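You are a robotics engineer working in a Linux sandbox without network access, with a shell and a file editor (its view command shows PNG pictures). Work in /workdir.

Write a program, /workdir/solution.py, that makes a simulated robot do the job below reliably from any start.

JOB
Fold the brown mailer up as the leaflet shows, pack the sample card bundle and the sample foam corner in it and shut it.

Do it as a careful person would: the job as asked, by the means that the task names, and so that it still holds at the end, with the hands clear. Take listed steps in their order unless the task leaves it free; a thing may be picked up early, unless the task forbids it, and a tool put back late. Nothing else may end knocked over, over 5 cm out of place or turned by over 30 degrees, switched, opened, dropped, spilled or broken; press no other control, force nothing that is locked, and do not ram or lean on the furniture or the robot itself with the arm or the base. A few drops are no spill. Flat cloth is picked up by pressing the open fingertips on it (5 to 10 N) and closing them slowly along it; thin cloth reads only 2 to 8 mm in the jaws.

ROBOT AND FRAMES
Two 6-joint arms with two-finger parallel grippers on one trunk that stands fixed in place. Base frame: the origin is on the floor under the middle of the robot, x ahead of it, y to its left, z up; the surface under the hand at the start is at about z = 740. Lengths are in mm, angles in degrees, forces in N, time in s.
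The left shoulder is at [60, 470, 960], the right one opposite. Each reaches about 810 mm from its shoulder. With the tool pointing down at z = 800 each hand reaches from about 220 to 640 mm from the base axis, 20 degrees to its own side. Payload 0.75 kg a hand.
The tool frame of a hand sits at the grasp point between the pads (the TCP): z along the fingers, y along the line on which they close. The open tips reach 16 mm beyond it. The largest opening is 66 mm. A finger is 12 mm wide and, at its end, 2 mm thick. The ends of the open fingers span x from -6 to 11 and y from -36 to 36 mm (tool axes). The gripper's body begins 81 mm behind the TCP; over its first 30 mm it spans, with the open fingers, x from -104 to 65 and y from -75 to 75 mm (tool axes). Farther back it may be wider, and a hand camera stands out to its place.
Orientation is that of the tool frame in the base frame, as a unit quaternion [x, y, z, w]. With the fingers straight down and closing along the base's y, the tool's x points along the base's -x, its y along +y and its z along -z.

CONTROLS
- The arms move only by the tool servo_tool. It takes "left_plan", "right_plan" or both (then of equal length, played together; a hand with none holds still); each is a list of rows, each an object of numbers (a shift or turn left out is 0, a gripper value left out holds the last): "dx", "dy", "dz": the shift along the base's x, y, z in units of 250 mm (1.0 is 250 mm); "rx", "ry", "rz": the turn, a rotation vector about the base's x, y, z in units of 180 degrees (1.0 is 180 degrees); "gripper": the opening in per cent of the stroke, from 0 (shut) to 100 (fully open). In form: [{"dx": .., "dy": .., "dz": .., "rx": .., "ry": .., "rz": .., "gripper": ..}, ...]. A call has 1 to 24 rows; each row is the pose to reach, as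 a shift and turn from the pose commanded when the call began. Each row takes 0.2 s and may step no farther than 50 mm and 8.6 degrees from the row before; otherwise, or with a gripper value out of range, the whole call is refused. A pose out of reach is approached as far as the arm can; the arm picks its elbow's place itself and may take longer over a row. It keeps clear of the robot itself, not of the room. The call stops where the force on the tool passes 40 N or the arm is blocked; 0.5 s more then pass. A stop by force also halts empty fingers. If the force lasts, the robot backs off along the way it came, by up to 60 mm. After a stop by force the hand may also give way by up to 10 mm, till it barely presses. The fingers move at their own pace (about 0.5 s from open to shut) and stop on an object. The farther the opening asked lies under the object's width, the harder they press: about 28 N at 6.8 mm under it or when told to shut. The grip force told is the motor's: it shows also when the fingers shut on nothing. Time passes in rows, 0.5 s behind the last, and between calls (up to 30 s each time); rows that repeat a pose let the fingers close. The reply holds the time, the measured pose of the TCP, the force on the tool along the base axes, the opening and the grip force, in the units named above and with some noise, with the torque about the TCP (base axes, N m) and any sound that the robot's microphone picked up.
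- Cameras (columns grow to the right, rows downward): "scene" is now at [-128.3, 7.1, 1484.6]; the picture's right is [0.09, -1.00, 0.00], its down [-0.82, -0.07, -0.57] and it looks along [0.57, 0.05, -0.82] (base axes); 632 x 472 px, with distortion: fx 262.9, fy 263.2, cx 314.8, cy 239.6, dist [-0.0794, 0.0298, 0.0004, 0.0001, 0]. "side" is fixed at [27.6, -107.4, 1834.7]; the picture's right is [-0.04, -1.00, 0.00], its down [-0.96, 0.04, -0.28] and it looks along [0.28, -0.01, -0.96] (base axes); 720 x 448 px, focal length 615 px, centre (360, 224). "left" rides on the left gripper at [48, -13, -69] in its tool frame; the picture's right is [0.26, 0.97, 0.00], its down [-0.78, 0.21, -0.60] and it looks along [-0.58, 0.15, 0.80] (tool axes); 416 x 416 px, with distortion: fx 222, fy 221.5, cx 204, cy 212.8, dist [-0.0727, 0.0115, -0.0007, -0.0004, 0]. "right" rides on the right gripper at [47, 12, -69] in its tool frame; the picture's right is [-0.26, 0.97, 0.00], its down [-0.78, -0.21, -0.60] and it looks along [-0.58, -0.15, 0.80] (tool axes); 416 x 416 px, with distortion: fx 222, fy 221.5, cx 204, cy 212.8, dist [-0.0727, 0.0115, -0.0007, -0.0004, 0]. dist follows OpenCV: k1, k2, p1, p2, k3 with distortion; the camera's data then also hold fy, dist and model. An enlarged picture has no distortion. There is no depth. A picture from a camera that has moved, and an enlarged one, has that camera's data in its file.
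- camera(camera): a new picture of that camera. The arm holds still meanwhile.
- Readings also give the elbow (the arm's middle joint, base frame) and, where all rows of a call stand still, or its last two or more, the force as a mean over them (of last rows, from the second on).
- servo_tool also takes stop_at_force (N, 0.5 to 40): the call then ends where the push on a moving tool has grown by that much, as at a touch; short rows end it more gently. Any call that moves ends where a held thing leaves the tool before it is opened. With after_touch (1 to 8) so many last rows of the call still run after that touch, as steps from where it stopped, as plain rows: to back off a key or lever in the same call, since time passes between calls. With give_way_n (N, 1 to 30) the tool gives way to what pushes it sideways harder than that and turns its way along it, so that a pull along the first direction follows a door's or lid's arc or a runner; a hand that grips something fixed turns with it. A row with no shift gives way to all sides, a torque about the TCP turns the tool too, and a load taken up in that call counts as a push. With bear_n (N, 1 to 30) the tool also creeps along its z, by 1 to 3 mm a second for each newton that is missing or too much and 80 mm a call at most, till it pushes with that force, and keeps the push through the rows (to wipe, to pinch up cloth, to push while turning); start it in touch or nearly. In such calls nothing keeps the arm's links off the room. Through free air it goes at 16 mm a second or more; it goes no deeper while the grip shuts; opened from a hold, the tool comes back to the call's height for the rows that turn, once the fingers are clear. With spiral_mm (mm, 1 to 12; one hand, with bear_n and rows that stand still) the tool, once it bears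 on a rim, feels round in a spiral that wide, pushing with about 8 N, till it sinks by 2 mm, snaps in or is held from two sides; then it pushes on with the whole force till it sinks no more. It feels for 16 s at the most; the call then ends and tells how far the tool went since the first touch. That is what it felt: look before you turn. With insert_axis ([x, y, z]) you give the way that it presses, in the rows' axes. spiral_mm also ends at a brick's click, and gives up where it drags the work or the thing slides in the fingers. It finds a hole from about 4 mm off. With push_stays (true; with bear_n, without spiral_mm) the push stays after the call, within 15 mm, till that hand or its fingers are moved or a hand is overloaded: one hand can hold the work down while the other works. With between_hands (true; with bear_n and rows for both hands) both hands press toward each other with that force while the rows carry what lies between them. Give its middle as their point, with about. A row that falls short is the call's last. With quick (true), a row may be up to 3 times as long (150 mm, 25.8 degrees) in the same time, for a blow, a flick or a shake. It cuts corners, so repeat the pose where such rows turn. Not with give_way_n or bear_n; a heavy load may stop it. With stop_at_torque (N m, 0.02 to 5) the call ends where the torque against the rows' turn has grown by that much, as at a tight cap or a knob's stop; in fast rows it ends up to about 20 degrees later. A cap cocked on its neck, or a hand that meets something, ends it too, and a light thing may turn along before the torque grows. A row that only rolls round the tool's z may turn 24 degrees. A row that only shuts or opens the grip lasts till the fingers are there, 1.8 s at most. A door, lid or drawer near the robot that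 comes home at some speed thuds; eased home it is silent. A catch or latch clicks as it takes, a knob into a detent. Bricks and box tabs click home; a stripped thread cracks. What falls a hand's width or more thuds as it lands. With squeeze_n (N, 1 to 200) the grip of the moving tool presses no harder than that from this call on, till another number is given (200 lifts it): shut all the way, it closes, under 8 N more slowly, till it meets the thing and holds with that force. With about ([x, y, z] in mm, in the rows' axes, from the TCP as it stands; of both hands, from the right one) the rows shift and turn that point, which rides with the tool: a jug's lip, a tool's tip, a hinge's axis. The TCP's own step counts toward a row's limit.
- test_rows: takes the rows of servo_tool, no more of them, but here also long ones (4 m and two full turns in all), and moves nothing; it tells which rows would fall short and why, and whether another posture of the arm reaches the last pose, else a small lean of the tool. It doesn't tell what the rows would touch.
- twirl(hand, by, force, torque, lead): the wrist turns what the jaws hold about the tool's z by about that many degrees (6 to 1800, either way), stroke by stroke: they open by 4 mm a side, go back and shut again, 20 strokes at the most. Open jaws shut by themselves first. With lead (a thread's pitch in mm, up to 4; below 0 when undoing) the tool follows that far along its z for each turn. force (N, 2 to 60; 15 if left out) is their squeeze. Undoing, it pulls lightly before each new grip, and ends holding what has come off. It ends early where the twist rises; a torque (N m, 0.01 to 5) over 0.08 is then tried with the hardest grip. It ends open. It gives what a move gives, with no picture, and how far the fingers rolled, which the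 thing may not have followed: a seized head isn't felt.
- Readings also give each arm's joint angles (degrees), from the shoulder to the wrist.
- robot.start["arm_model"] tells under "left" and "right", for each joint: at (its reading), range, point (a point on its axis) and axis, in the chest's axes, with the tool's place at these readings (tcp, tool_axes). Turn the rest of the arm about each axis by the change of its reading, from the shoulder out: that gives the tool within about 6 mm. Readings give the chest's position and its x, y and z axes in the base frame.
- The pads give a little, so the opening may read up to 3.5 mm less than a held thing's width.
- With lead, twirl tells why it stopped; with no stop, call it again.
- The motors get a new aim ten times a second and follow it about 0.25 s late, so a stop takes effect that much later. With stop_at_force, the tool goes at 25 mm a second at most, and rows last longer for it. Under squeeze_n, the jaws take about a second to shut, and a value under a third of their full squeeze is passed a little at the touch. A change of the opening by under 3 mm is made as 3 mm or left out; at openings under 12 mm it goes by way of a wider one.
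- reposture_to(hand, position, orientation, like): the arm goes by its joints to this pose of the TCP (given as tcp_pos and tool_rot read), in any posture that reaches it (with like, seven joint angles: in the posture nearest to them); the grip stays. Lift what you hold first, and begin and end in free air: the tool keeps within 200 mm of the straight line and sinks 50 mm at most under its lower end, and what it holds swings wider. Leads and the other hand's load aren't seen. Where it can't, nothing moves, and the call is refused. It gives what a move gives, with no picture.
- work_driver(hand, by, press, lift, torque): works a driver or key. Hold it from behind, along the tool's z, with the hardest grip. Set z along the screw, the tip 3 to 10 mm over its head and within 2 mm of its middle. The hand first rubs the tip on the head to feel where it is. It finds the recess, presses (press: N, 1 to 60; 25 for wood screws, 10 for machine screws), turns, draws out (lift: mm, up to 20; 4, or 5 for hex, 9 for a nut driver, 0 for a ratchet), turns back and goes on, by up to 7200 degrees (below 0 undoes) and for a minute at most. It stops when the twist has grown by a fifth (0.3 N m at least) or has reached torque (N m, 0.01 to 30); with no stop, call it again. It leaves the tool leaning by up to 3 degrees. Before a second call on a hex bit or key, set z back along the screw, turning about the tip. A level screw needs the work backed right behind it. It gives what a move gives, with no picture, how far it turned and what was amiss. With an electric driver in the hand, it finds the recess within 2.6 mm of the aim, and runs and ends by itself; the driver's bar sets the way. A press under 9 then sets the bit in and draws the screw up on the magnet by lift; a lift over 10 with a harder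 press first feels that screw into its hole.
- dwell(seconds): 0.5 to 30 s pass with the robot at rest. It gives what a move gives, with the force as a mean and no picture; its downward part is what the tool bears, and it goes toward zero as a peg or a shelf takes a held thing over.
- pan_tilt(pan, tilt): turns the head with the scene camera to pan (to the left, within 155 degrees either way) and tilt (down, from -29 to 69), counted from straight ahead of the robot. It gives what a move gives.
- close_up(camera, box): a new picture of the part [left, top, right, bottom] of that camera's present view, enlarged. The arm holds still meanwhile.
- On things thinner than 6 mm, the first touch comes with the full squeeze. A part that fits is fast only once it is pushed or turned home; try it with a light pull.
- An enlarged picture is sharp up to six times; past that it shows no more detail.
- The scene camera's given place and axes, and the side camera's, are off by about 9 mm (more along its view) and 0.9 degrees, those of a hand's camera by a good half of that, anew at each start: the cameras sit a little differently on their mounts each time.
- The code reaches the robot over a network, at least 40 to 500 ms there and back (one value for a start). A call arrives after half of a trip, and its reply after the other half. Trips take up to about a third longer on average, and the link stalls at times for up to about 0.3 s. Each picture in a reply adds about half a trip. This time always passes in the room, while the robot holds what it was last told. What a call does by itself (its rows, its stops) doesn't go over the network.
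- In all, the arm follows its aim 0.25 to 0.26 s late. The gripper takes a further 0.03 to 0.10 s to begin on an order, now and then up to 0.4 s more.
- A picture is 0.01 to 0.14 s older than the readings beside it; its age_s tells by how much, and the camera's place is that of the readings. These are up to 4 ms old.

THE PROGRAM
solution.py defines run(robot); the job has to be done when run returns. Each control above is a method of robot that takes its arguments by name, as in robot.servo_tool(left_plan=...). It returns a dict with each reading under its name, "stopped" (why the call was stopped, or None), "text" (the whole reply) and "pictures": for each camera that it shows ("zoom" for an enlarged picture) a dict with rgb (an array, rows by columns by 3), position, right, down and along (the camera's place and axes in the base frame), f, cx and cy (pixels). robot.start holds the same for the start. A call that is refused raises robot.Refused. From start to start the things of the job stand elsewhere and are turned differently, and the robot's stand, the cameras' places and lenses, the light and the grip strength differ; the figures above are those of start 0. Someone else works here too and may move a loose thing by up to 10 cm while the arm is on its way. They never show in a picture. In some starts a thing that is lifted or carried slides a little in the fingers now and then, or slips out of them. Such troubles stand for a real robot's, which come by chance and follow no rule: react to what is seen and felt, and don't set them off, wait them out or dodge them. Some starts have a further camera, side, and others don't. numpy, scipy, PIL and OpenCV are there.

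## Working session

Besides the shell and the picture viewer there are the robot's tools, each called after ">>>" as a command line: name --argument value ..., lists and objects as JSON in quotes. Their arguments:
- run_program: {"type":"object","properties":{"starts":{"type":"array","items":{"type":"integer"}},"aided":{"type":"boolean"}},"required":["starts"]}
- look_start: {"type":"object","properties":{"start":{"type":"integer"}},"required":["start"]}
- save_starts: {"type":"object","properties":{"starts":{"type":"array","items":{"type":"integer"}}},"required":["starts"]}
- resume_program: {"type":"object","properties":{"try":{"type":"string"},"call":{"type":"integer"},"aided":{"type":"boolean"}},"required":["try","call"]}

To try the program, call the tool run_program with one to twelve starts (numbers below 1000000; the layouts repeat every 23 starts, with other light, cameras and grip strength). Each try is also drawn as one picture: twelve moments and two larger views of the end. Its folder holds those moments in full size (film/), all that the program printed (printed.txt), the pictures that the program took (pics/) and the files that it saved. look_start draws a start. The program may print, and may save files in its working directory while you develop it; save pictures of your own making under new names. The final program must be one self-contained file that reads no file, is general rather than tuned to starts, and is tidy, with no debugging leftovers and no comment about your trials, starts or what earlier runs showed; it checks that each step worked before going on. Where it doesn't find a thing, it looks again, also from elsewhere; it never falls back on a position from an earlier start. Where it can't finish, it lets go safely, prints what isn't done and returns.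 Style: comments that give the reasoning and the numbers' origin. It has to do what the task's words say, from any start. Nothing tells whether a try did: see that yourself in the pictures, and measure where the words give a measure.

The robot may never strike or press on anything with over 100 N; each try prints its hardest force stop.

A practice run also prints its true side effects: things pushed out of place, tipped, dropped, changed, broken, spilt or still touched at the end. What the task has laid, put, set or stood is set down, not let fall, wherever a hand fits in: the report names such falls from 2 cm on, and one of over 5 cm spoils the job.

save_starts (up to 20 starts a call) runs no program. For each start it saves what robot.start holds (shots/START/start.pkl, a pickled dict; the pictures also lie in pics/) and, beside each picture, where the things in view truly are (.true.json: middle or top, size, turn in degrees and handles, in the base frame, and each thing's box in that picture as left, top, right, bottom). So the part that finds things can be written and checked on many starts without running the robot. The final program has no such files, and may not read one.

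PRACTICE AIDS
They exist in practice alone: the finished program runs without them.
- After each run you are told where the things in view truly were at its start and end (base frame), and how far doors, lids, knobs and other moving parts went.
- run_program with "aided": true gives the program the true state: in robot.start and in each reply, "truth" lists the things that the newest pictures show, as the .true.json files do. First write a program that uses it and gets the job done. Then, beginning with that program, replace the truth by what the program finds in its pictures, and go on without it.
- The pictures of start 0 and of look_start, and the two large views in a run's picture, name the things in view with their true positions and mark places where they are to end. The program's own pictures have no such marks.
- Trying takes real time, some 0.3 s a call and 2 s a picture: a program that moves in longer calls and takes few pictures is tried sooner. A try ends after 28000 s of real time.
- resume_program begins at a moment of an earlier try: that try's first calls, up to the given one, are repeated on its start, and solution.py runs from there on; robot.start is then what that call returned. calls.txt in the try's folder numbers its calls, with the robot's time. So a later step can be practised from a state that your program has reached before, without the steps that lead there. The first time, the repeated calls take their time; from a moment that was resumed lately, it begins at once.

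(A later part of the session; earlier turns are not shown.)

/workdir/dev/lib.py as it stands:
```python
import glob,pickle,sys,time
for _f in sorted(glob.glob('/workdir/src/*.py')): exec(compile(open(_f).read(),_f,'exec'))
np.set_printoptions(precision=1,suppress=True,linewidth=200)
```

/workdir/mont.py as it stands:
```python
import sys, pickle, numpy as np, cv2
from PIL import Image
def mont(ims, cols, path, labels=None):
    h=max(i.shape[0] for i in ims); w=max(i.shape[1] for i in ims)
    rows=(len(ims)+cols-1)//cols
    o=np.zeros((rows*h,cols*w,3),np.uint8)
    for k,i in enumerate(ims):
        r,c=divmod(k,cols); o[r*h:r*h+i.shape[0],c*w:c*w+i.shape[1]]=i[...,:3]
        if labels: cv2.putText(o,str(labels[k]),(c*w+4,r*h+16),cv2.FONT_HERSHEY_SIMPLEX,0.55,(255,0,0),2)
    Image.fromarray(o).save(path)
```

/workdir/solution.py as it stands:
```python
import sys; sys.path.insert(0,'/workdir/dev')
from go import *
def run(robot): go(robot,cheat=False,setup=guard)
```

```bash
cd /workdir; cat src/f_cell.py src/g_hands.py
```

```text
# ---------------------------------------------------------------- the work cell
DOWN = aim([0, 0, -1], [-1, 0, 0])
REST = {'left': np.array([300.0, 400, 210]), 'right': np.array([300.0, -400, 210])}
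# Hand poses for calibrating: lean of the fingers forward and inward, turn about the vertical, distance of the camera.
# None leans straight away from the shoulder, where the wrist would be singular.
SURVEY = ((0.0, 0.0, -20, 290), (0.5, -0.2, -50, 230), (0.3, -0.3, -100, 250), (0.0, 0.0, -90, 210), (-0.25, 0.3, -70, 280),
          (-0.3, 0.6, 10, 270), (-0.4, 0.6, 60, 230), (0.1, 0.2, 100, 260), (0.0, 0.2, 40, 220), (0.2, 0.1, -10, 240))


class Cell(Arms):
    """The arms together with the cameras and what is known of the mailer."""

    def __init__(self, robot):
        super().__init__(robot)
        self.overview = View(robot.start['pictures']['scene'])
        self.scene_error, self.gains = np.zeros(6), (1, 1, 1)
        self.mailer = None

    def picture(self, camera, gains=(1, 1, 1)):
        return View(self.robot.camera(camera=camera)['pictures'][camera], gains)

    def scene(self):
        return self.picture('scene', self.gains).moved(self.scene_error)

    def hand_view(self, hand):
        """A picture of a hand's camera, with the camera where the calibration puts it."""
        (p, R), mount = self.arm[hand].pose(), self.arm[hand].mount
        return self.picture(hand).at(p + R @ mount.position, R @ mount.axes)

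    def close_up(self, points):
        """An enlarged scene picture that holds the given points."""
        pixels = self.overview.moved(self.scene_error).project(points)
        size = self.overview.size
        half = np.minimum(size / 2, size * max(((np.ptp(pixels, axis=0) / 2 + 8) / size).max(), 1 / 12))
        middle = np.clip((pixels.min(0) + pixels.max(0)) / 2, half, size - half)
        box = [int(v) for v in (*(middle - half), *(middle + half))]
        return View(self.robot.close_up(camera='scene', box=box)['pictures']['zoom'], self.gains).moved(self.scene_error)

    def mailer_view(self, mailer):
        return self.close_up(edge_points(mailer, self.overview.position)[0])

    def fit_mailer(self, view, guess, folds=None, slack=10.0):
        """Fits the place, and the creases in folds (name: expected error in degrees), to a view."""
        folds = folds or {}

        def changed(x):
            return Mailer(guess.x + x[0], guess.y + x[1], guess.yaw + x[2],
                          guess.folds | {name: guess.folds[name] + d for name, d in zip(folds, x[3:])})

        scale = view.data['f'] / np.linalg.norm(view.position - guess.world([0, 0, 0]))     # pixels per mm
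        reaches = [max(4, round(slack * scale * k)) for k in (2, 2, 1.2, 0.7)] + [4, 4]
        x, _, count, share = fit_outline(lambda x: (view, changed(x)), [slack, slack, slack / 3, *folds.values()], reaches)
        return changed(x), count, share

    def find_blank(self):
        guess = search_mailer(self.scene(), Mailer(350, 0, 0), range(0, 360, 4), 260)
        view = self.mailer_view(guess)
        blank = self.fit_mailer(view, guess)[0]
        _, _, count, share = self.fit_camera(view, blank)
        return (blank, view) if count > 120 and share > 0.6 else (None, None)

    @staticmethod
    def fit_camera(view, blank):
        return fit_outline(lambda x: (view.moved(x), blank), [12] * 3 + [0.02] * 3, (30, 30, 20, 12, 8, 5, 4))

    def survey_poses(self, hand, blank):
        """Hand poses from which the hand's camera looks at the blank."""
        s = -SIDE[hand]
        for forward, inward, yaw, distance in SURVEY:
            R = aim([forward, -s * inward, -1], yawed(s * yaw) @ [-1, 0, 0])
            target = np.array([min(blank.x + 40, 390), blank.y + s * 50, 0])
            p = target - R @ (distance * unit([-0.58, 0.15 * s, 0.8]) + [48, -13 * s, -69])
            # Stay above the deck's edge, short of the leaflet and within easy reach.
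            yield np.array([np.clip(p[0], 250, 370), s * np.clip(s * p[1], -20, 400), max(p[2], 115)]), R

    def survey(self, hand, blank):
        """Pictures of the blank from many postures; each gives the true pose of the camera relative to the blank."""
        arm, fixes, corners = self.arm[hand], [], []
        for p, R in self.survey_poses(hand, blank):
            if arm.solve(p, R, arm.wanted) is None:
                continue
            self.move({hand: [Way(p, R, OPEN)]}, step=48, turn=8)
            view = self.picture(hand)
            p, R = arm.pose()
            mount = view.at((view.position - p) @ R, R.T @ view.axes)
            corners.append([find_finger_corner(view, mount.project(finger_corner(side, arm.width)), side) for side in (-1, 1)])
            x, information, count, share = fit_outline(lambda x: (view.moved(x), blank), [20] * 3 + [0.06] * 3,
                                                       (35, 35, 30, 20, 12, 8, 5, 4))
            if count > 60 and share > 0.6:
                # Play in the joints adds about 0.5 mm and 0.1 degrees to the fit's own uncertainty.
                doubt = np.linalg.inv(information) + np.diag([0.5] * 3 + [0.002] * 3) ** 2
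                fixes.append((arm.q, view.moved(x), np.linalg.cholesky(np.linalg.inv(doubt)).T))
        self.move({hand: [Way(REST[hand], DOWN, OPEN)]}, step=48, turn=8)
        return fixes, mount, np.median(corners, 0), arm.width

    def calibrate(self):
        """Finds the errors of both arms and of the scene camera, with the flat blank as the gauge."""
        blank, view = self.find_blank()
        if blank is None:
            return False
        for arm in self.arm.values():
            arm.errors = np.zeros(18)
        surveys = {hand: self.survey(hand, blank) for hand in HANDS}
        again = self.find_blank()[0]
        if (again is None or np.hypot(again.x - blank.x, again.y - blank.y) > 2 or abs(wrap(again.yaw - blank.yaw)) > 1
                or min(len(s[0]) for s in surveys.values()) < 5):
            return False
        # Expected sizes: joint zeros, the arm's foot, the camera's mount; then the blank's place and the table's height.
        sizes = np.r_[np.radians([1, 1, 1, 2.5, 2.5, 2.5]), [4] * 3, np.radians([0.3] * 3), [4] * 3, np.radians([0.35] * 3)]
        sizes = np.r_[sizes, sizes, 20, 20, 10, 0.03]

        def misses(x):
            out, pivot, Q = [x / sizes], blank.world([0, 0, 0]), spin([0, 0, x[39]])
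            for hand, errors in zip(HANDS, (x[:18], x[18:36])):
                fixes, mount, corners, width = surveys[hand]
                mount = mount.moved(errors[12:])
                out.append((mount.project([finger_corner(side, width) for side in (-1, 1)]) - corners).ravel() / 0.8)
                for q, seen, weight in fixes:
                    p, R = self.arm[hand].pose(q, errors)
                    position = pivot + x[36:39] + Q @ (seen.position - pivot)
                    out.append(weight @ np.r_[p + R @ mount.position - position, turn_between(Q @ seen.axes, R @ mount.axes)])
            return np.concatenate(out)

        x = least_squares(misses, np.zeros(40), x_scale=sizes, loss='soft_l1', f_scale=2).x
        for hand, errors in zip(HANDS, (x[:18], x[18:36])):
            errors[8] -= x[38]
            self.arm[hand].errors, self.arm[hand].mount = errors, surveys[hand][1].moved(errors[12:])
        self.mailer = Mailer(blank.x + x[36], blank.y + x[37], blank.yaw + np.degrees(x[39]))
        change = self.fit_camera(view, self.mailer)[0]
        self.scene_error = np.r_[self.scene_error[:3] + change[:3],
                                 turn_between(np.eye(3), spin(change[3:]) @ spin(self.scene_error[3:]))]
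        return True

    def prepare(self):
        for hand in HANDS:
            self.reposture(hand, REST[hand], DOWN)
        self.gains = white_balance(self.scene())
        if not any(self.calibrate() for _ in range(3)):
            raise Failed('the flat mailer was not found')
        self.room = Room(self.scene(), self.mailer)

    def look(self, expected=None, measure=()):
        """Finds the mailer again, its creases being about as expected, and measures the creases named."""
        guess, before = self.mailer.but(expected), self.mailer.folds
        for _ in range(3):
            view = self.close_up(np.vstack([edge_points(m, self.overview.position)[0] for m in (self.mailer, guess)]))
            found = search_mailer(view, guess, range(-44, 45, 4), 130)
            if np.hypot(found.x - guess.x, found.y - guess.y) < 20 and abs(wrap(found.yaw - guess.yaw)) < 10:
                break
            guess = self.mailer = search_mailer(self.scene(), guess, range(-60, 61, 4), 170)
        tensor = contrast(view, view.scale(found))
        loose = {name: 5 for name in ('back', 'lid', 'flap') if guess.folds['back'] > 5}
        mailer = self.fit_mailer(view, found, loose, 6)[0]
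        for name in measure:
            # What hangs on the panel is either as expected or, if the step failed, as it was.
            unchanged = mailer.but({other: before[other] for other in carried(name)})
            bases = [mailer] + [unchanged] * any(unchanged.folds[other] != mailer.folds[other] for other in carried(name)[1:])
            mailer = max((base.but({name: float(angle)}) for base in bases for angle in range(-50 if 'ear' in name else -4, 131, 4)),
                         key=lambda m: edge_support(view, tensor, m, name))
        self.mailer = self.fit_mailer(view, mailer, loose | dict.fromkeys(measure, 3), 4)[0]
        return view

    def look_among(self, outcomes, measure):
        """Tries each outcome that a step may have had, keeps the one that fits the pictures best and returns it."""
        before, results = self.mailer, []
        for expected in outcomes:
            self.mailer = before
            view = self.look(expected, measure)
            results.append((self.room.misfit(view, self.mailer), self.mailer, expected))
        self.say('misfits', *[result[0] for result in results])
        _, self.mailer, expected = min(results, key=lambda result: result[0])
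        return expected


# ---------------------------------------------------------------- simple moves
UP = np.array([0.0, 0.0, 1.0])


def finger(R, toward, opening):
    """The end of the finger that lies toward a direction, in the tool frame."""
    return TIP + [0, np.sign(R[:, 1] @ toward) * opening / 2, 0]


class Hands(Cell):
    """Moves that the steps of the job are made of; places are in the mailer's frame."""

    def way(self, point, R, opening=None, tip=TIP, push=(0, 0, 0)):
        R = self.mailer.axes @ R
        return Way(self.mailer.world(point) - R @ tip, R, opening, self.mailer.axes @ push)

    def where(self, hand, tip=TIP):
        p, R = self.arm[hand].pose()
        return self.mailer.local(p + R @ tip)

    def comfort(self, hand, ways, mailers=None):
        """The worst margin along some poses: to the room and the mailer in mm, and to the joints' limits and singular bends."""
        arm, worst = self.arm[hand], 30
        edges = [edge_points(m, self.overview.position)[0][::3] for m in mailers or [self.mailer]]
        q = arm.posture(ways[0].p, ways[0].R)
        for way, near in zip(ways, itertools.cycle(edges)):
            q = None if q is None else arm.solve(way.p, way.R, q)
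            if q is None:
                return -np.inf
            angles = np.degrees(q)
            worst = min(worst, self.room.clearance(way) - 8, off_hand(way, near) - 14,
                        abs(angles[4]) - 8, angles[2] - 35, 152 - angles[2], 170 - np.abs(angles[[3, 5]]).max())
        return worst

    def go(self, hand, *ways, **options):
        return self.move({hand: ways}, **options)

    def touch(self, hand, *ways, step=6, turn=4, **options):
        """A slow move in contact."""
        return self.move({hand: ways}, step=step, turn=turn, free=False, **options)

    def wait(self, seconds):
        self.take(self.robot.dwell(seconds=seconds))

    def swing(self, **goals):
        """Takes hands through free air by their joints, never lower than the lower end of the way."""
        ways = {}
        for hand, goal in goals.items():
            arm = self.arm[hand]
            arm.trim = np.zeros(3)
            q = arm.posture(goal.p, goal.R)
            if q is None:
                raise Failed(f'the {hand} arm does not reach {np.round(goal.p + TABLE)}')
            count = 1 + int(np.abs(q - arm.wanted).max() / np.radians(4.5))
            poses = [arm.pose(between_q) for between_q in np.linspace(arm.wanted, q, count + 1)]
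            floor = min(poses[0][0][2], goal.p[2])
            ways[hand] = [Way([*p[:2], max(p[2], floor)], R, goal.opening) for p, R in poses[1:]]
        self.move(ways, step=48, turn=8.4)
        for hand in goals:
            del self.arm[hand].trail[:-1]

    def shift(self, hand, by, opening=None, **options):
        """Ends any push and moves straight from where the hand is."""
        arm = self.arm[hand]
        p, R = arm.pose()
        arm.wanted, arm.trim = arm.q, np.zeros(3)
        return self.go(hand, Way(p + self.mailer.axes @ by, R, opening), **options)

    def rest(self, *hands):
        for hand in hands:
            if self.arm[hand].q[4] < 0:              # an upturned wrist has to pass through its singular place
                self.reposture(hand, REST[hand], DOWN)
        self.swing(**{hand: Way(REST[hand], DOWN) for hand in hands})
        for hand in hands:
            if not self.arm[hand].synced or np.linalg.norm(self.arm[hand].pose()[0] - REST[hand]) > 8:
                self.reposture(hand, REST[hand], DOWN)

    def settle(self, hand, way, within=0.8):
        """Goes to a pose in free air and trims the aim until the fingertips stand over it."""
        arm = self.arm[hand]
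        for attempt in range(4):
            self.go(hand, way, free=attempt == 0)
            p, R = arm.pose()
            miss = (way.p + way.R @ TIP - p - R @ TIP) * [1, 1, 0]
            if np.abs(miss).max() < within:
                break
            arm.trim = arm.trim + miss

    def follow(self, hand, *ways, step=9, give=20):
        """A slow move against a light load: what the soft arm lags behind is added to its aim, up to give mm."""
        arm = self.arm[hand]
        for way in ways:
            for _ in range(3):
                self.touch(hand, way, step=step, turn=6)
                p, R = arm.pose()
                miss = way.p + way.R @ TIP - p - R @ TIP
                arm.trim = arm.trim + 0.7 * miss
                arm.trim *= give / max(give, np.linalg.norm(arm.trim))
                if np.linalg.norm(miss) < 3.5:
                    break

    def press(self, hand, way):
        """Comes down on a surface and bears on it."""
        return self.touch(hand, *[Way(way.p, way.R, way.opening)] * 2, way, step=4)

    def hold(self, hand, point, R, force=20):
        """Pins the mailer to the table with the shut fingertips."""
        point, back = np.array([*point, 6.0][:3]), -R[:, 2]
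        self.swing(**{hand: self.way(point + 50 * back + 75 * UP, R, 0)})
        self.go(hand, self.way(point + 12 * UP, R))
        self.press(hand, self.way(point, R, push=-force * UP))
        self.confirm()

    def confirm(self):
        """Someone may have moved the mailer while a hand was on its way; once it is pinned, nobody can."""
        before = self.mailer
        self.mailer = search_mailer(self.close_up(before.world([[x, y, 0] for x in (-260, 260) for y in (-130, 300)])),
                                    before, range(-24, 25, 4), 120)
        self.say('confirm', self.mailer.off(before)) if self.mailer.off(before) > 9 else 0
        if self.mailer.off(before) > 18:
            raise Moved('the mailer keeps being moved')
        self.mailer = before

    def let_go(self, hand):
        self.shift(hand, 12 * UP, step=6, free=False)
        back = -self.mailer.axes.T @ self.arm[hand].pose()[1][:, 2]
        self.shift(hand, 50 * back + 65 * UP)
```

```bash
cd /workdir; cat src/e_find.py src/c_vision.py
```

```text
# ---------------------------------------------------------------- finding things
TABLE_TINT = -0.082                  # how brown the table is; the board is 0.14 and grey is 0


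def table_map(view, image, xs, ys, height=0.0):
    """An image of the view laid out on a level plane: rows follow xs, columns follow ys."""
    grid = np.stack([*np.meshgrid(xs, ys, indexing='ij'), np.full((len(xs), len(ys)), height)], -1)
    pixels = view.project(grid)
    return sample(image, pixels) * (view.inside(pixels) if image.ndim == 2 else view.inside(pixels)[..., None])


def search_mailer(view, guess, turns, reach):
    """Coarse place of the mailer: its silhouette is slid and turned over a map of brown (+1) and not brown (-1)."""
    cell, half = 4.0, 100
    count = int(reach / cell) + half
    xs, ys = (middle + cell * np.arange(-count, count + 1) for middle in (guess.x, guess.y))
    evidence = np.clip((view.brown - 0.06) / 0.05, -1, 1) * (1 - view.robot)
    evidence = table_map(view, evidence.astype(np.float32), xs, ys)
    evidence[xs < 215] = 0                           # the robot's deck hides the near part
    best = (-np.inf, None)
    for turn in turns:
        shape = np.zeros((2 * half + 1, 2 * half + 1), np.uint8)
        for name, (R, t) in Mailer(guess.x, guess.y, guess.yaw + turn, guess.folds).placed().items():
            rays = PANELS[name]['outline'] @ R[:, :2].T + t - view.position
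            corners = (view.position - rays * view.position[2] / rays[:, 2:])[:, :2] - [guess.x, guess.y]
            cv2.fillPoly(shape, [np.round(corners[:, ::-1] / cell + half).astype(np.int32)], 1)
        # A rim of the opposite sign keeps the shape from settling inside something larger, such as the door.
        shape = 2.0 * shape - cv2.dilate(shape, np.ones((9, 9), np.uint8))
        _, score, _, (column, row) = cv2.minMaxLoc(cv2.matchTemplate(evidence, shape.astype(np.float32), cv2.TM_CCORR))
        if score > best[0]:
            best = (score, Mailer(xs[row + half], ys[column + half], wrap(guess.yaw + turn), guess.folds))
    return best[1]


def white_balance(view):
    """Gains for red, green and blue that take out a camera's colour cast, judged by the blue table top."""
    tint = np.percentile(table_map(view, view.brown, np.arange(250, 550, 5), np.arange(-350, 350, 5)), 25)
    change = (TABLE_TINT - tint) / 0.57              # red and blue make up 0.57 of brown's denominator
    return 1 + change, 1, 1 - change


def hull_of(mask, least):
    """Convex outline, as rows and columns, of those patches of a map that have at least so many cells."""
    patches = cv2.findContours(cv2.morphologyEx(mask.astype(np.uint8), cv2.MORPH_OPEN, np.ones((3, 3), np.uint8)),
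                               cv2.RETR_EXTERNAL, cv2.CHAIN_APPROX_SIMPLE)[0]
    patches = [patch for patch in patches if cv2.contourArea(patch) > least]
    return cv2.convexHull(np.vstack(patches))[:, 0, ::-1].copy() if patches else np.zeros((1, 2), np.int32)


def depth_in(outline, points):
    """How far each point lies inside a polygon (below zero: outside)."""
    outline = np.asarray(outline, np.float32)
    return np.array([cv2.pointPolygonTest(outline, (float(x), float(y)), True) for x, y in np.atleast_2d(points)[:, :2]])


# The gripper's rail, its two cameras, the wrist and the roots of the fingers as boxes (least and greatest x, y, z) in the tool frame.
HAND_BOXES = np.array([[(-25, -77, -110), (25, 77, -81)], [(30, -30, -105), (68, 30, -62)],
                       [(-104, -23, -150), (-25, 23, -95)], [(-30, -30, -220), (30, 30, -110)],
                       [(-18, -20, -81), (23, 20, -30)]], float)
HAND_CORNERS = np.array([(x, y, z) for box in HAND_BOXES for x in box[:, 0] for y in box[:, 1] for z in box[:, 2]])


def off_hand(way, points):
    """Least distance of some points from the body of a hand."""
    local = ((points - way.p) @ way.R)[:, None]
    return np.linalg.norm(np.maximum(HAND_BOXES[:, 0] - local, local - HAND_BOXES[:, 1]).clip(0), axis=2).min()


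class Room:
    """The table top and the leaflet that stands on it, as outlines from above."""

    def __init__(self, view, blank):
        cell, origin = 5.0, np.array([180.0, -800.0])
        xs, ys = origin[0] + cell * np.arange(160), origin[1] + cell * np.arange(320)
        brown, robot = table_map(view, view.brown, xs, ys), table_map(view, view.robot, xs, ys)
        blue = brown < 0.55 * TABLE_TINT
        table = cv2.boxPoints(cv2.minAreaRect(hull_of(blue, 400)))
        bare = cv2.fillConvexPoly(np.zeros(blue.shape, np.uint8), np.int32(table[:, ::-1]), 1)
        for name, (R, t) in blank.placed().items():
            corners = ((PANELS[name]['outline'] @ R[:, :2].T + t)[:, :2] - origin) / cell
            cv2.fillPoly(bare, [np.int32(corners[:, ::-1].round())], 0)
        # The leaflet is what covers the table without being blue or brown and is larger than the foam corner.
        white = (cv2.erode(bare, np.ones((9, 9))) > 0) & (np.abs(brown - 0.035) < 0.06) & (robot < 0.5) & (xs > 250)[:, None]
        self.table, self.leaflet = origin + cell * table, origin + cell * hull_of(white, 250)

    def off_leaflet(self, points):
        """Distance of points from the leaflet, which leans back by a fifth of its height."""
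        points = np.atleast_2d(points)
        away = points[:, :2] / np.linalg.norm(points[:, :2], axis=1, keepdims=True)
        return -depth_in(self.leaflet, points[:, :2] - 0.2 * points[:, 2:] * away).max()

    def misfit(self, view, mailer):
        """The area in cm^2, within 45 mm of the mailer's silhouette, where picture and model clearly disagree."""
        def covered(*outlines):
            mask = np.zeros(view.brown.shape, np.uint8)
            for points in outlines:
                cv2.fillPoly(mask, [np.int32(view.project(points).round())], 1)
            return mask

        scale = view.scale(mailer)
        shape = covered(*[PANELS[name]['outline'] @ R[:, :2].T + t for name, (R, t) in mailer.placed().items()])
        table, leaflet = (covered(outline @ np.eye(2, 3)) for outline in (self.table, self.leaflet))
        outside, inside = (cv2.distanceTransform(mask, cv2.DIST_L2, 3) / scale for mask in (1 - shape, shape))
        wrong = ((outside > 5) & (outside < 45) & (table > leaflet) & (view.brown > 0.09)) | ((inside > 5) & (view.brown < 0.5 * TABLE_TINT))
        return (wrong & (view.robot < 0.1)).sum() / (10 * scale) ** 2

    def clearance(self, way):
        """How far a hand stays from the leaflet and from the robot's deck (edge at x = 185, top at z = 93)."""
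        corners = way.p + HAND_CORNERS @ way.R.T
        return min(self.off_leaflet(corners), (corners - [185, 0, 93])[:, ::2].max(1).min())


THICK = 17.0                         # height of both things to be packed
BLUE, CARD, WHITE = (85, 110, 140), (170, 135, 90), (215, 215, 210)


def block(x0, x1, y0, y1):
    return np.array([(x0, y0), (x1, y0), (x1, y1), (x0, y1)], float)


# Each thing from above, as coloured blocks in mm.
LOOKS = {'card bundle': [(block(-25, 25, -45, 45), (160, 110, 55)), (block(-26.5, 26.5, 12.3, 30.5), WHITE),
                         (block(-26.5, 26.5, -18.2, 0), WHITE)],
         'foam corner': [(block(-35, 35, -35, -11), WHITE), (block(-35, -11, -35, 35), WHITE)]}


class Thing:
    """One of the things to be packed, where it lies, and how well the picture matched it (1 at best)."""

    def __init__(self, name, x, y, yaw, match=1.0):
        self.name, self.middle, self.yaw, self.match = name, np.array([x, y, 0.0]), yaw, match

    def world(self, point):
        return np.asarray(point, float) @ yawed(self.yaw).T + self.middle

    def corners(self):
        flat = np.vstack([corners for corners, _ in LOOKS[self.name]])
        return self.world(np.c_[flat, np.zeros(len(flat))])


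def match_thing(view, name, near, reach, cell, yaws, top, ground):
    """Slides and turns a drawing of the thing over a map of the plane of its top face."""
    half = int(62 / cell)
    xs, ys = (near[k] + cell * np.arange(-int(reach[k] / cell) - half, int(reach[k] / cell) + half + 1) for k in (0, 1))
    colours = cv2.GaussianBlur(view.rgb, (0, 0), max(0.3, 0.4 * cell * view.data['f'] / np.linalg.norm(view.position - [*near[:2], top])))
    image = table_map(view, colours, xs, ys, top)
    seen = table_map(view, 1 - view.robot, xs, ys, top) > 0.5
    if seen.mean() < 0.2:
        return Thing(name, *near[:2], 0, 0.0)
    image[~seen] = np.median(image[seen], 0)
    foot = (view.position - near)[:2] * THICK / (view.position[2] - top + THICK)     # where the sides show
    best = Thing(name, *near[:2], 0, 0.0)
    for yaw in yaws:
        drawing = np.full((2 * half + 1, 2 * half + 1, 3), ground, np.uint8)
        for shade, shifts in ((0.55, (0 * foot, foot)), (1, (0 * foot,))):
            for corners, colour in LOOKS[name]:
                points = np.vstack([corners @ yawed(yaw)[:2, :2].T + shift for shift in shifts]) / cell + half
                hull = cv2.convexHull(np.round(16 * points[:, ::-1]).astype(np.int32))
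                cv2.fillConvexPoly(drawing, hull, [shade * c for c in colour], cv2.LINE_AA, 4)
        scores = cv2.matchTemplate(image, cv2.GaussianBlur(drawing.astype(np.float32), (0, 0), 0.8), cv2.TM_CCOEFF_NORMED)
        _, score, _, (column, row) = cv2.minMaxLoc(np.nan_to_num(scores))
        if score > best.match:
            best = Thing(name, xs[row + half], ys[column + half], yaw, score)
    return best


def find_thing(view, name, near, reach, top=THICK, ground=BLUE):
    thing = match_thing(view, name, near, reach, 3, range(0, 360, 8), top, ground)
    return match_thing(view, name, thing.middle, (9, 9), 1, thing.yaw + np.arange(-9, 9.1, 1.5), top, ground)


def finger_corner(side, width):
    """The corner of a finger end that stands out farthest in the hand's picture, in the tool frame."""
    return np.array([6.5, side * (width / 2 + 0.9), 17.3])


def find_finger_corner(view, guess, side):
    """The outermost point of the black finger near the expected pixel."""
    (x, y), half = np.round(guess).astype(int), 36
    patch = cv2.resize(view.bright[y - half:y + half, x - half:x + half], None, fx=4, fy=4)
    dark = (patch < 0.45 * np.percentile(patch, [5, 75]).sum()).astype(np.uint8)
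    count, labels, stats, _ = cv2.connectedComponentsWithStats(dark)
    if count < 2:
        return guess
    rows, columns = np.nonzero(labels == 1 + stats[1:, cv2.CC_STAT_AREA].argmax())
    i = (-rows - side * 0.5 * columns).argmax()
    return (np.array([columns[i], rows[i]]) + 0.5) / 4 - 0.5 + [x - half, y - half]


# ---------------------------------------------------------------- pictures
class View:
    """A picture with its camera, and maps of how brown and how bright it is and of where the robot is."""

    def __init__(self, picture, gains=(1, 1, 1)):
        self.data = picture
        self.position = picture['position'] - TABLE
        self.axes = Rotation.from_matrix(np.c_[picture['right'], picture['down'], picture['along']]).as_matrix()
        self.rgb = cv2.GaussianBlur(picture['rgb'] * np.float32(gains), (0, 0), 0.7)
        self.size = np.array(self.rgb.shape[1::-1])
        self.bright = self.rgb.sum(2)
        self.brown = (self.rgb[..., 0] - self.rgb[..., 2]) / (self.bright + 60)
        # The robot is black or dark grey; the opening spares the board's thin dark edges.
        dark = (self.bright < 130) | ((self.bright < 260) & (np.ptp(self.rgb, axis=2) < 0.04 * self.bright + 3))
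        kernel = np.ones((5, 5), np.uint8)
        self.robot = cv2.dilate(cv2.morphologyEx(dark.astype(np.uint8), cv2.MORPH_OPEN, kernel), kernel).astype(np.float32)

    def moved(self, change):
        """The same picture with its camera shifted by change[:3] and turned by change[3:]."""
        return self.at(self.position + change[:3], spin(change[3:]) @ self.axes)

    def at(self, position, axes):
        view = object.__new__(View)
        view.__dict__.update(self.__dict__, position=position, axes=axes)
        return view

    def project(self, points):
        d = (np.asarray(points, float) - self.position) @ self.axes
        depth = np.maximum(d[..., 2], 0.4 * np.linalg.norm(d, axis=-1))     # keeps what is behind out of the picture
        x, y = d[..., 0] / depth, d[..., 1] / depth
        if 'dist' in self.data:
            k1, k2, p1, p2, k3 = self.data['dist']
            r2 = x * x + y * y
            gain = 1 + r2 * (k1 + r2 * (k2 + r2 * k3))
            x, y = (x * gain + 2 * p1 * x * y + p2 * (r2 + 2 * x * x),
                    y * gain + 2 * p2 * x * y + p1 * (r2 + 2 * y * y))
        f = self.data['f']
        return np.stack([self.data['cx'] + f * x, self.data['cy'] + self.data.get('fy', f) * y], -1)

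    def scale(self, mailer):
        """Pixels per mm at the mailer."""
        return self.data['f'] / np.linalg.norm(self.position - mailer.world([0, 0, 0]))

    def inside(self, pixels):
        return ((pixels > 2) & (pixels < self.size - 3)).all(-1)


def sample(image, pixels):
    pixels = pixels.astype(np.float32)
    return cv2.remap(image, pixels[..., 0], pixels[..., 1], cv2.INTER_LINEAR, borderMode=cv2.BORDER_REPLICATE)


def make_edges(spacing=4.0):
    """Points along all panel edges: panel number, place in the flat blank, outward direction, is it a cut edge."""
    rows = []
    for number, panel in enumerate(PANELS.values()):
        corners = panel['outline']
        sense = np.sign(cv2.contourArea(corners.astype(np.float32), True))
        for i, (a, b) in enumerate(zip(corners, np.roll(corners, -1, 0))):
            along, count = unit(b - a), max(1, int(np.linalg.norm(b - a) / spacing))
            for part in (np.arange(count) + 0.5) / count:
                rows.append([number, *(a + part * (b - a)), BOARD / 2, sense * along[1], -sense * along[0], 0, i in panel['cut']])
    rows = np.array(rows, float)
    return rows[:, 0].astype(int), rows[:, 1:4], rows[:, 4:7], rows[:, 7] > 0


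EDGE_PANEL, EDGE_PLACE, EDGE_OUTWARD, EDGE_CUT = make_edges()


def edge_points(mailer, eye):
    """The edge points in the room and their directions: on the face turned to the eye, but on the outside of a wall."""
    placed = list(mailer.placed().values())
    R = np.array([p[0] for p in placed])[EDGE_PANEL]
    points = np.einsum('nij,nj->ni', R, EDGE_PLACE) + np.array([p[1] for p in placed])[EDGE_PANEL]
    normal = R[:, :, 2] * np.sign(((eye - points) * R[:, :, 2]).sum(1))[:, None]
    face = np.where(np.abs(R[:, 2:, 2]) < 0.4, -R[:, :, 2], normal)
    return points + face * BOARD / 2, np.einsum('nij,nj->ni', R, EDGE_OUTWARD), normal


def first_hit(mailer, eye, points):
    """For the rays from the eye through the points: the first panel met (or -1), and how far beyond the point."""
    rays = points - eye
    nearest, panel_hit = np.full(len(points), np.inf), np.full(len(points), -1)
    for number, (name, (R, t)) in enumerate(mailer.placed().items()):
        origin, d = (eye - t) @ R, rays @ R
        reach = (BOARD / 2 - origin[2]) / np.where(np.abs(d[:, 2]) < 1e-9, 1e-9, d[:, 2])
        x, y = (origin[:2] + reach[:, None] * d[:, :2]).T[..., None]
        a = PANELS[name]['outline']
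        b = np.roll(a, -1, 0)
        crossing = ((a[:, 1] > y) != (b[:, 1] > y)) & (x < a[:, 0] + (y - a[:, 1]) * (b[:, 0] - a[:, 0]) / (b[:, 1] - a[:, 1] + 1e-9))
        hit = (crossing.sum(1) % 2 == 1) & (reach > 0) & (reach < nearest)
        nearest[hit], panel_hit[hit] = reach[hit], number
    return panel_hit, (nearest - 1) * np.linalg.norm(rays, axis=1)


def seen_edges(view, mailer):
    """The edge points that the view should show: numbers, pixels, outward picture directions, is it the outline."""
    points, outward, normal = edge_points(mailer, view.position)
    pixels = view.project(points)
    along = view.project(points + np.cross(normal, outward)) - pixels
    across = np.c_[along[:, 1], -along[:, 0]] / (np.linalg.norm(along, axis=1, keepdims=True) + 1e-9)
    across *= np.sign(((view.project(points + outward) - pixels) * across).sum(1))[:, None]
    ray = points - view.position
    ray /= np.linalg.norm(ray, axis=1, keepdims=True)
    aside = across @ view.axes[:, :2].T
    front, depth = first_hit(mailer, view.position, points - 2 * outward)
    visible = view.inside(pixels) & ((front == EDGE_PANEL) | (depth > -3)) & (np.abs((ray * normal).sum(1)) > 0.06)
    behind = first_hit(mailer, view.position, points + 5 * aside)[0]
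    chosen = np.flatnonzero(visible & (np.linalg.norm(along, axis=1) > 0.05))
    return chosen, pixels[chosen], across[chosen], behind[chosen] < 0


def find_outline(view, pixels, across, reach):
    """Looks across the expected outline, up to reach pixels, for the step from brown to not brown."""
    steps = np.arange(-reach - 1.5, reach + 1.6, 0.5)
    line = pixels[:, None] + across[:, None] * steps[:, None]
    brown = sample(view.brown, line)
    free = (sample(view.robot, line) < 0.1) & view.inside(line)
    fall, steps = (brown[:, :-6] - brown[:, 6:]) * free[:, 3:-3], steps[3:-3]
    best = (np.minimum(fall, 0.25) * (1 - 0.3 * np.abs(steps) / reach) + 0.1 * fall).argmax(1).clip(2, len(steps) - 3)
    near = np.take_along_axis(fall, best[:, None] + np.arange(-2, 3), 1)
    weight = near.clip(0) ** 4 + 1e-12
    offset = steps[best] + 0.5 * weight @ np.arange(-2, 3) / weight.sum(1)
    found = (near[:, 2] > 0.07) & (near[:, 0] > 0) & (near[:, 4] > 0)
    return pixels + across * offset[:, None], found, free[:, len(steps) // 2 + 3]


def fit_outline(scene, spread, reaches):
    """Fits parameters so that the model's outline lies on the pictured one.

    scene(parameters) gives the view and the mailer; spread is how far each parameter may be expected to be from
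    zero. Returns the parameters, their information matrix, the number of outline points that agree, and their share.
    """
    spread = np.asarray(spread, float)
    x, prior = np.zeros(len(spread)), np.diag(spread ** -2)
    for reach in reaches:
        view, mailer = scene(x)
        chosen, pixels, across, outline = seen_edges(view, mailer)
        if outline.sum() < 10:
            return x, prior, 0, 0.0
        target, found, free = find_outline(view, pixels[outline], across[outline], reach)
        chosen, target, across = chosen[outline][found], target[found], across[outline][found]

        def misses(parameters):
            v, m = scene(parameters)
            return ((v.project(edge_points(m, v.position)[0][chosen]) - target) * across).sum(1)

        miss = misses(x)
        slope = np.stack([(misses(x + d) - miss) / d.sum() for d in np.diag(spread / 100)], 1)
        step = np.zeros(len(x))
        for k in range(5):
            # Cauchy weights with a shrinking scale: stray matches count less and less.
            scale = max(reach / (2 + 2 * k), 0.6)
            weight = 0.25 / (scale ** 2 + (miss + slope @ step) ** 2)
            information = slope.T @ (slope * weight[:, None]) + prior
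            step = -np.linalg.solve(information, slope.T @ (weight * miss) + prior @ x)
        x = x + step
    agree = int((np.abs(miss + slope @ step) < 1.5).sum())
    return x, information, agree, agree / max(free.sum(), agree, 1)


def carried(name):
    """A panel and all that hang on it."""
    names = [name]
    for other, panel in PANELS.items():
        if panel['parent'] in names:
            names.append(other)
    return names


def contrast(view, scale):
    """Structure tensor (xx, xy, yy) of the colours' logarithms, per mm; scale is in pixels per mm."""
    logs = cv2.GaussianBlur(np.log(view.rgb + 20), (0, 0), 0.5 * scale)
    dy, dx = np.gradient(logs * scale, axis=(0, 1))
    return cv2.GaussianBlur(np.dstack([(dx * dx).mean(2), (dx * dy).mean(2), (dy * dy).mean(2)]), (0, 0), 1.0 * scale)


def edge_support(view, tensor, mailer, name):
    """How well the picture bears out the free edges and the outline of a panel and of what hangs on it."""
    chosen, pixels, across, outline = seen_edges(view, mailer)
    keep = np.isin(EDGE_PANEL[chosen], [list(PANELS).index(n) for n in carried(name)]) & (EDGE_CUT[chosen] | outline)
    if not keep.any():
        return 0.0
    pixels, (nx, ny), outline = pixels[keep, None], across[keep].T, outline[keep]
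    xx, xy, yy = sample(tensor, pixels)[:, 0].T
    sharp = np.sqrt(np.maximum(xx * nx * nx + 2 * xy * nx * ny + yy * ny * ny, 0))
    gap = across[keep, None] * 3.5 * view.scale(mailer)
    inner, outer = sample(view.brown, pixels - gap)[:, 0], sample(view.brown, pixels + gap)[:, 0]
    support = np.minimum(sharp / 0.06, 1) + outline * np.clip((inner - outer) / 0.12, 0, 1) - 0.5 * (1 + outline) - (inner < 0.04)
    return float(support @ (sample(view.robot, pixels)[:, 0] < 0.1))
```

```bash
cd /workdir; cat dev/n.sh; cat dev/mk.sh; dev/n.sh 109_start3 200 | tail -40; ls runs | tail -8; cat dev/crop.py | head -40
```

```text
#!/bin/bash
# notes of the last run, or of run $1 (e.g. 109_start3); $2 = width
d=$(ls -d /workdir/runs/${1:-}* | tail -1); [ -d /workdir/runs/$1 -a -n "$1" ] && d=/workdir/runs/$1
sed 's/ (the readings are from after the stop)//; s/; the commanded pose is now the measured one//' $d/notes.txt | cut -c1-${2:-175}
#!/bin/bash
# mk.sh "args of go"
printf "import sys; sys.path.insert(0,'/workdir/dev')\nfrom go import *\ndef run(robot): go(robot,$1)\n" > /workdir/solution.py
    bitten 55.2 12.4 [ 0.8 -1.2 23.5]
    tilted 50.8 10.2 [-2.4  0.9 21.8]
#152 look 341 103 -64 (-5 -0 +0 t0) lw=20/20 
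  under l[-96,180,18] w40 F[-1,-1,1] r[76,-41,3] w0 F[-2,4,24] |  [346,103,-64,0] 
  hooked l[-87,123,117] w40 F[-1,2,-3] r[76,-40,3] w0 F[1,2,26] | back=46 lw=41 lid=8 [347,102,-65,0] 
  in l[-67,232,26] w0 F[-1,-2,1] r[76,-40,3] w0 F[-1,2,24] | back=16 [347,102,-65,0] 
  70 l[-52,91,69] w0 F[0,6,3] r[77,-42,4] w0 F[2,0,26] | back=46 lid=50 [341,101,-62,0] 
  over l[-2,27,38] w0 F[1,7,6] r[77,-42,4] w0 F[2,-2,27] | back=126 lid=-16 [339,101,-61,0]  c[-273, 219, 8] yaw35 t0 f[432, -195, 8] yaw-52 t0
#182 look 333 101 -60 (-5 -0 -0 t0) back=52/58 
CK back 182
    drag (-30, 15, 5) (195, 0, 5)
#192 look 397 14 -83 (-5 +0 +0 t0)  
    drag (-125, -15, 5) (195, 0, 5)
#202 look 395 5 -87 (-5 +1 -0 t0)  
    landed [ 0.2 -1.1 -0.2] -2.17 [-1.16, -0.02, -0.12] [-3.   1.7 33.3]
    bitten 64.4 12.2 [-0.3  0.6 24. ]
    tilted 60.8 12.7 [-2.3  0.4 21. ]
#218 look 396 4 -87 (-4 +0 -0 t0) li=24/24 
    landed [-0.5 -0.6 -1. ] -1.78 [0.74, 0.07, 0.08] [ 1.4 -0.4 22.8]
    bitten 64.8 11.3 [ 0.   0.3 25. ]
    tilted 60.4 13.7 [-2.8 -3.2 20. ]
#232 look 396 5 -87 (-5 +1 -0 t0) ri=25/25 
STOP 243 stopped in row 6 (left hand): the force on the tool passed its limit at 40 N
  shut 4 l[-48,-64,4] w13 F[4,4,-1] r[74,22,7] w0 F[-3,3,26] | back=51 front=73 [399,4,-86,0] 
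  130 l[-35,-39,35] w0 F[-1,-5,2] r[75,21,6] w0 F[-2,2,26] | back=51 front=126 [399,4,-86,0] 
  152 l[-35,-27,23] w0 F[-4,-14,29] r[75,22,6] w0 F[-4,3,24] | back=51 front=151 lfe=-41 rfe=-41 [399,4,-86,0] 
#262 look 394 4 -87 (-4 +1 +0 t0) front=87/nan 
CK front 262
  112 l[-61,-19,7] w34 F[-3,-2,1] r[66,7,6] w0 F[-2,2,24] | back=51 lfe=112 rfe=-34 [399,4,-87,0] 
  80 l[-97,-47,33] w45 F[-3,-1,0] r[66,7,6] w0 F[-3,3,24] | back=51 front=80 lfe=94 [399,4,-87,0] 
  130 l[-70,-45,33] w29 F[-5,0,0] r[66,7,6] w0 F[-2,1,25] | back=51 lfe=136 [399,4,-87,0] 
  pinched l[-58,-53,33] w11 F[-2,-1,0] r[66,7,6] w0 F[-1,3,25] | back=51 lfe=167 [399,4,-87,0] 
   front after ear 81.1 back=51 front=81 lfe=91 li=24 rfe=-34 ri=25
#289 look 393 3 -87 (-5 +0 +0 t0) lfe=90/91 
  112 l[-74,31,7] w0 F[1,1,25] r[62,-19,9] w34 F[3,-3,0] | back=51 front=81 rfe=114 [399,2,-87,0] 
  80 l[-75,32,7] w0 F[2,2,25] r[100,-44,34] w42 F[11,-4,7] | back=51 front=79 rfe=91 [399,2,-87,0] 
  130 l[-86,39,6] w0 F[-9,0,32] r[79,-46,31] w30 F[23,-12,9] | back=51 front=92 rfe=96 [399,18,-94,0] 
  pinched l[-88,42,7] w0 F[-9,0,32] r[75,-50,31] w12 F[25,-12,11] | back=51 front=92 rfe=99 [403,21,-93,0] 
   front after ear 82.1 back=51 front=82 lfe=91 li=24 lw=19 rfe=58 ri=25
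FAILED front 82
106_start5
107_start5
108_start17
108_start3
109_start17
109_start3
109_start4
109_start9
import sys,pickle,numpy as np,cv2
sys.path.insert(0,'/workdir/dev'); sys.path.insert(0,'/workdir')
from lib import *
from mont import *
from show import rundir
# crop.py run cols "[i,..]" X,Y,Z half_mm
d=rundir(sys.argv[1]); L=pickle.load(open(d+'/log.pkl','rb')); cols=int(sys.argv[2]); idx=[i for i in eval(sys.argv[3]) if -len(L)<=i<len(L)]; P=np.array(eval(sys.argv[4]),float); half=float(sys.argv[5]); S=int(sys.argv[6]) if len(sys.argv)>6 else 360
ims=[]
for i in idx:
    p=L[i][1]; v=View(p).moved(p['scene_error']) if L[i][0].startswith('scene') else View(p); M=Mailer(*p['mailer']); c=v.project(M.world(P)); k=p['f']/np.linalg.norm(v.position-M.world(P))*half
    A=np.array([[S/2/k,0,S/2-c[0]*S/2/k],[0,S/2/k,S/2-c[1]*S/2/k]]); ims.append(cv2.warpAffine(p['rgb'],A,(S,S),flags=cv2.INTER_CUBIC))
mont(ims,cols,'/workdir/v/a.png',[f"{i} {L[i][1].get('tag','')}" for i in idx]); print(len(L))
```

```bash
cd /workdir; dev/n.sh 109_start4 200 | tail -30; dev/n.sh 109_start17 200 | sed -n 25,75p
```

```text
    landed [ 1.1  1.9 -1. ] 0.38 [0.85, 0.0, -0.04] [-0.6 -0.1 24.8]
    bitten 50.0 3.3 [ 1.5  4.2 20.4]
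#246 look 395 6 -87 (+3 +1 +0 t0) ri=-1/0 
    landed [-1.3 -1.9 -1.5] 0.49 [0.89, 0.04, 0.06] [-1.   0.6 25.6]
    bitten 54.1 2.6 [ 1.5  4.1 20. ]
    tilted 47.9 0.0 [-0.7  1.2 17.7]
#261 look 398 8 -88 (+3 +1 +0 t0) ri=-1/-0 
    landed [ 1.7 -1.5 -1.4] -2.37 [0.79, 0.02, -0.05] [-1.7 -0.1 25.6]
    bitten 63.9 12.8 [ 0.9 -0.2 25. ]
    tilted 60.9 12.9 [-2.5 -1.2 20.3]
#278 look 398 8 -88 (+3 +1 +0 t0) ri=24/25 
STOP 289 stopped in row 6 (left hand): the held thing left the tool
  shut 1 l[-50,-65,3] w12 F[-7,-5,19] r[75,21,7] w0 F[-3,2,26] | front=75 [393,7,-87,0] 
  130 l[-34,-29,36] w0 F[-2,-6,2] r[75,21,7] w0 F[-1,0,27] | front=134 [394,7,-87,0] 
  152 l[-34,-16,18] w0 F[-5,-15,24] r[75,21,7] w0 F[-1,2,25] | front=161 lfe=-78 rfe=-78 [395,7,-87,0] 
#309 look 398 7 -87 (+4 +1 +1 t0) front=85/nan 
CK front 309
  112 l[-60,-19,9] w34 F[-3,-3,0] r[65,6,6] w0 F[-1,1,26] | lfe=113 rfe=-38 [395,7,-88,0] 
  80 l[-96,-47,35] w42 F[-3,-1,1] r[65,6,7] w0 F[0,1,27] | front=81 lfe=95 rfe=-38 [395,6,-88,0] 
  130 l[-70,-46,34] w29 F[-4,-2,0] r[65,6,7] w0 F[0,1,27] | lfe=136 rfe=-38 [395,6,-88,0] 
  pinched l[-59,-51,32] w11 F[-4,-1,0] r[65,6,7] w0 F[-1,0,27] | front=94 lfe=168 rfe=-38 [395,6,-88,0] 
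   front after ear 82.6 back=50 front=83 lfe=90 li=24 rfe=-38 ri=25
#336 look 397 6 -87 (+3 +1 +1 t0) lfe=94/90 
  112 l[-74,33,7] w0 F[2,4,25] r[60,-19,9] w34 F[3,-3,0] | rfe=113 [394,5,-88,0] 
  80 l[-74,33,7] w0 F[2,3,26] r[99,-45,34] w42 F[10,-4,6] | front=81 rfe=90 [394,5,-88,0] 
STOP 357 stopped in row 2 (left hand): the force on the tool passed its limit at 40 N
  130 l[-85,40,7] w0 F[-5,3,31] r[67,-46,33] w28 F[2,4,-1] | front=92 lfe=89 rfe=97 [398,31,-95,0] 
  pinched l[-85,41,7] w0 F[-3,4,31] r[66,-53,34] w12 F[14,-7,7] | front=92 lfe=89 rfe=103 [399,31,-95,0] 
   front after ear 92.4 back=50 front=92 lfe=89 li=24 lw=21 rfe=57 ri=25
FAILED front 92
  in l[-66,232,26] w0 F[-1,-2,1] r[75,-41,4] w0 F[-1,2,25] | back=17 [333,118,-70,0] 
  70 l[-51,90,72] w0 F[0,6,2] r[75,-43,5] w0 F[2,-1,29] | back=48 lid=49 [327,117,-67,0] 
  over l[-1,28,39] w0 F[0,8,7] r[75,-44,4] w0 F[2,-1,28] | back=125 lid=-14 [323,118,-65,0]  c[-283, 148, 8] yaw-139 t0 f[399, -137, 8] yaw-77 t0
#164 look 325 116 -64 (+4 -1 -0 t0) back=54/59 ~ flap=9/0
CK back 164
    drag (-30, 15, 5) (195, 0, 5)
#174 look 394 14 -84 (+3 -1 +0 t0)  
    drag (-125, -15, 5) (195, 0, 5)
#184 look 394 6 -87 (+3 -1 -0 t0)  
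    landed [-1.  -0.2 -0.1] -2.09 [-0.91, -0.07, -0.03] [-1.3  3.1 26.7]
    bitten 63.1 10.8 [-1.1  0.7 26.2]
    tilted 61.0 11.5 [-1.1  0.5 21.5]
#198 look 395 6 -87 (+4 -1 -0 t0) li=22/24 
    landed [-3.6 -4.   1.1] -1.27 [-0.89, 0.1, -0.11] [-0.6  1.4 28.6]
    landed [-0.2 -2.5  0.3] -1.61 [0.77, 0.0, 0.07] [-0.4 -1.1 23.4]
    bitten 65.4 10.3 [-0.9 -1.  27.7]
    tilted 60.6 11.5 [-0.7 -1.4 19.9]
#215 look 395 6 -87 (+3 -1 -0 t0) ri=23/24 
  shut 0 l[-46,-62,3] w12 F[-6,-5,18] r[75,24,8] w0 F[-3,4,24] | front=74 [392,8,-87,0] 
  130 l[-33,-29,37] w0 F[1,-5,2] r[75,23,8] w0 F[-1,2,25] | front=132 [392,8,-87,0] 
  152 l[-33,-16,23] w0 F[-2,-12,24] r[75,24,8] w0 F[-3,3,25] | front=161 lfe=-77 rfe=-77 [392,8,-87,0] 
#241 look 396 7 -88 (+4 -0 +0 t0) front=86/nan 
CK front 241
  112 l[-61,-18,8] w34 F[-3,-2,0] r[64,5,8] w0 F[-3,1,27] | lfe=113 rfe=-38 [393,8,-88,0] 
  80 l[-98,-48,33] w42 F[-3,-2,1] r[64,5,8] w0 F[-2,2,25] | front=82 lfe=94 rfe=-38 [393,8,-88,0] 
  130 l[-69,-46,33] w29 F[-4,-1,1] r[64,5,8] w0 F[-2,3,27] | lfe=141 rfe=-38 [393,8,-88,0] 
  pinched l[-58,-53,34] w12 F[-3,-2,0] r[64,5,8] w0 F[-2,3,25] | lfe=168 rfe=-38 [393,8,-88,0] 
   front after ear 82.1 back=52 front=82 lfe=93 rfe=-38 ri=24
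#268 look 394 6 -88 (+3 -0 +0 t0) lfe=94/93 
  112 l[-74,31,8] w0 F[-2,1,29] r[61,-19,8] w34 F[4,-3,1] | rfe=114 [391,6,-88,0] 
  80 l[-74,31,7] w0 F[0,1,28] r[97,-47,33] w42 F[2,-1,2] | front=81 rfe=95 [391,6,-88,0] 
  130 l[-74,31,7] w0 F[1,0,29] r[70,-45,34] w29 F[4,-2,0] | front=90 rfe=138 [391,6,-88,0] 
  pinched l[-74,31,7] w0 F[-2,2,29] r[58,-51,34] w12 F[2,-1,1] | front=90 [393,6,-87,0] 
   front after ear 81.8 back=52 front=82 lfe=93 li=23 lw=19 rfe=93
#295 look 395 6 -87 (+3 -1 -0 t0) rfe=94/93 
    drag (-125, -15, 5) (125, -15, 5)
#305 look 345 7 -93 (+3 -0 -1 t0)  
  50 l[-75,32,7] w0 F[1,1,28] r[120,40,30] w0 F[-1,3,-3] | back=60 rbe=56 [342,7,-92,0] 
  125 l[-75,32,7] w0 F[1,2,27] r[68,45,37] w0 F[2,-2,1] | rbe=135 [342,7,-92,0] 
  150 l[-75,32,7] w0 F[1,1,28] r[56,54,28] w0 F[3,-2,2] | rbe=159 [342,7,-92,0] 
#326 look 345 7 -93 (+4 -1 -1 t0) rbe=84/85 
  50 l[-120,42,32] w0 F[0,2,-3] r[20,0,5] w0 F[-3,3,25] | back=60 front=82 lbe=54 [341,7,-92,0] 
  125 l[-66,44,36] w0 F[-2,-3,2] r[20,0,5] w0 F[-4,2,23] | front=82 lbe=133 [341,7,-92,0] 
  150 l[-55,54,28] w0 F[-2,-1,1] r[20,0,5] w0 F[-4,3,24] | front=82 lbe=158 [341,7,-92,0] 
#348 look 343 4 -92 (+3 -0 -0 t0) lbe=84/84 
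CK ears 348
    drag (-125, -15, 5) (125, -15, 5)
#358 look 388 10 -91 (+3 -1 +0 t0)  
  under l[-11,0,5] w0 F[2,2,28] r[160,4,17] w40 F[4,-2,4] | front=82 ri=29 [385,11,-91,0] 
  raised l[-10,0,6] w0 F[3,1,30] r[133,4,41] w46 F[2,0,-2] | front=82 ro=27 [385,11,-91,0] 
  raised l[-11,0,5] w0 F[2,2,30] r[114,3,56] w61 F[3,-1,-2] | front=82 ro=43 [385,11,-91,0] 
```

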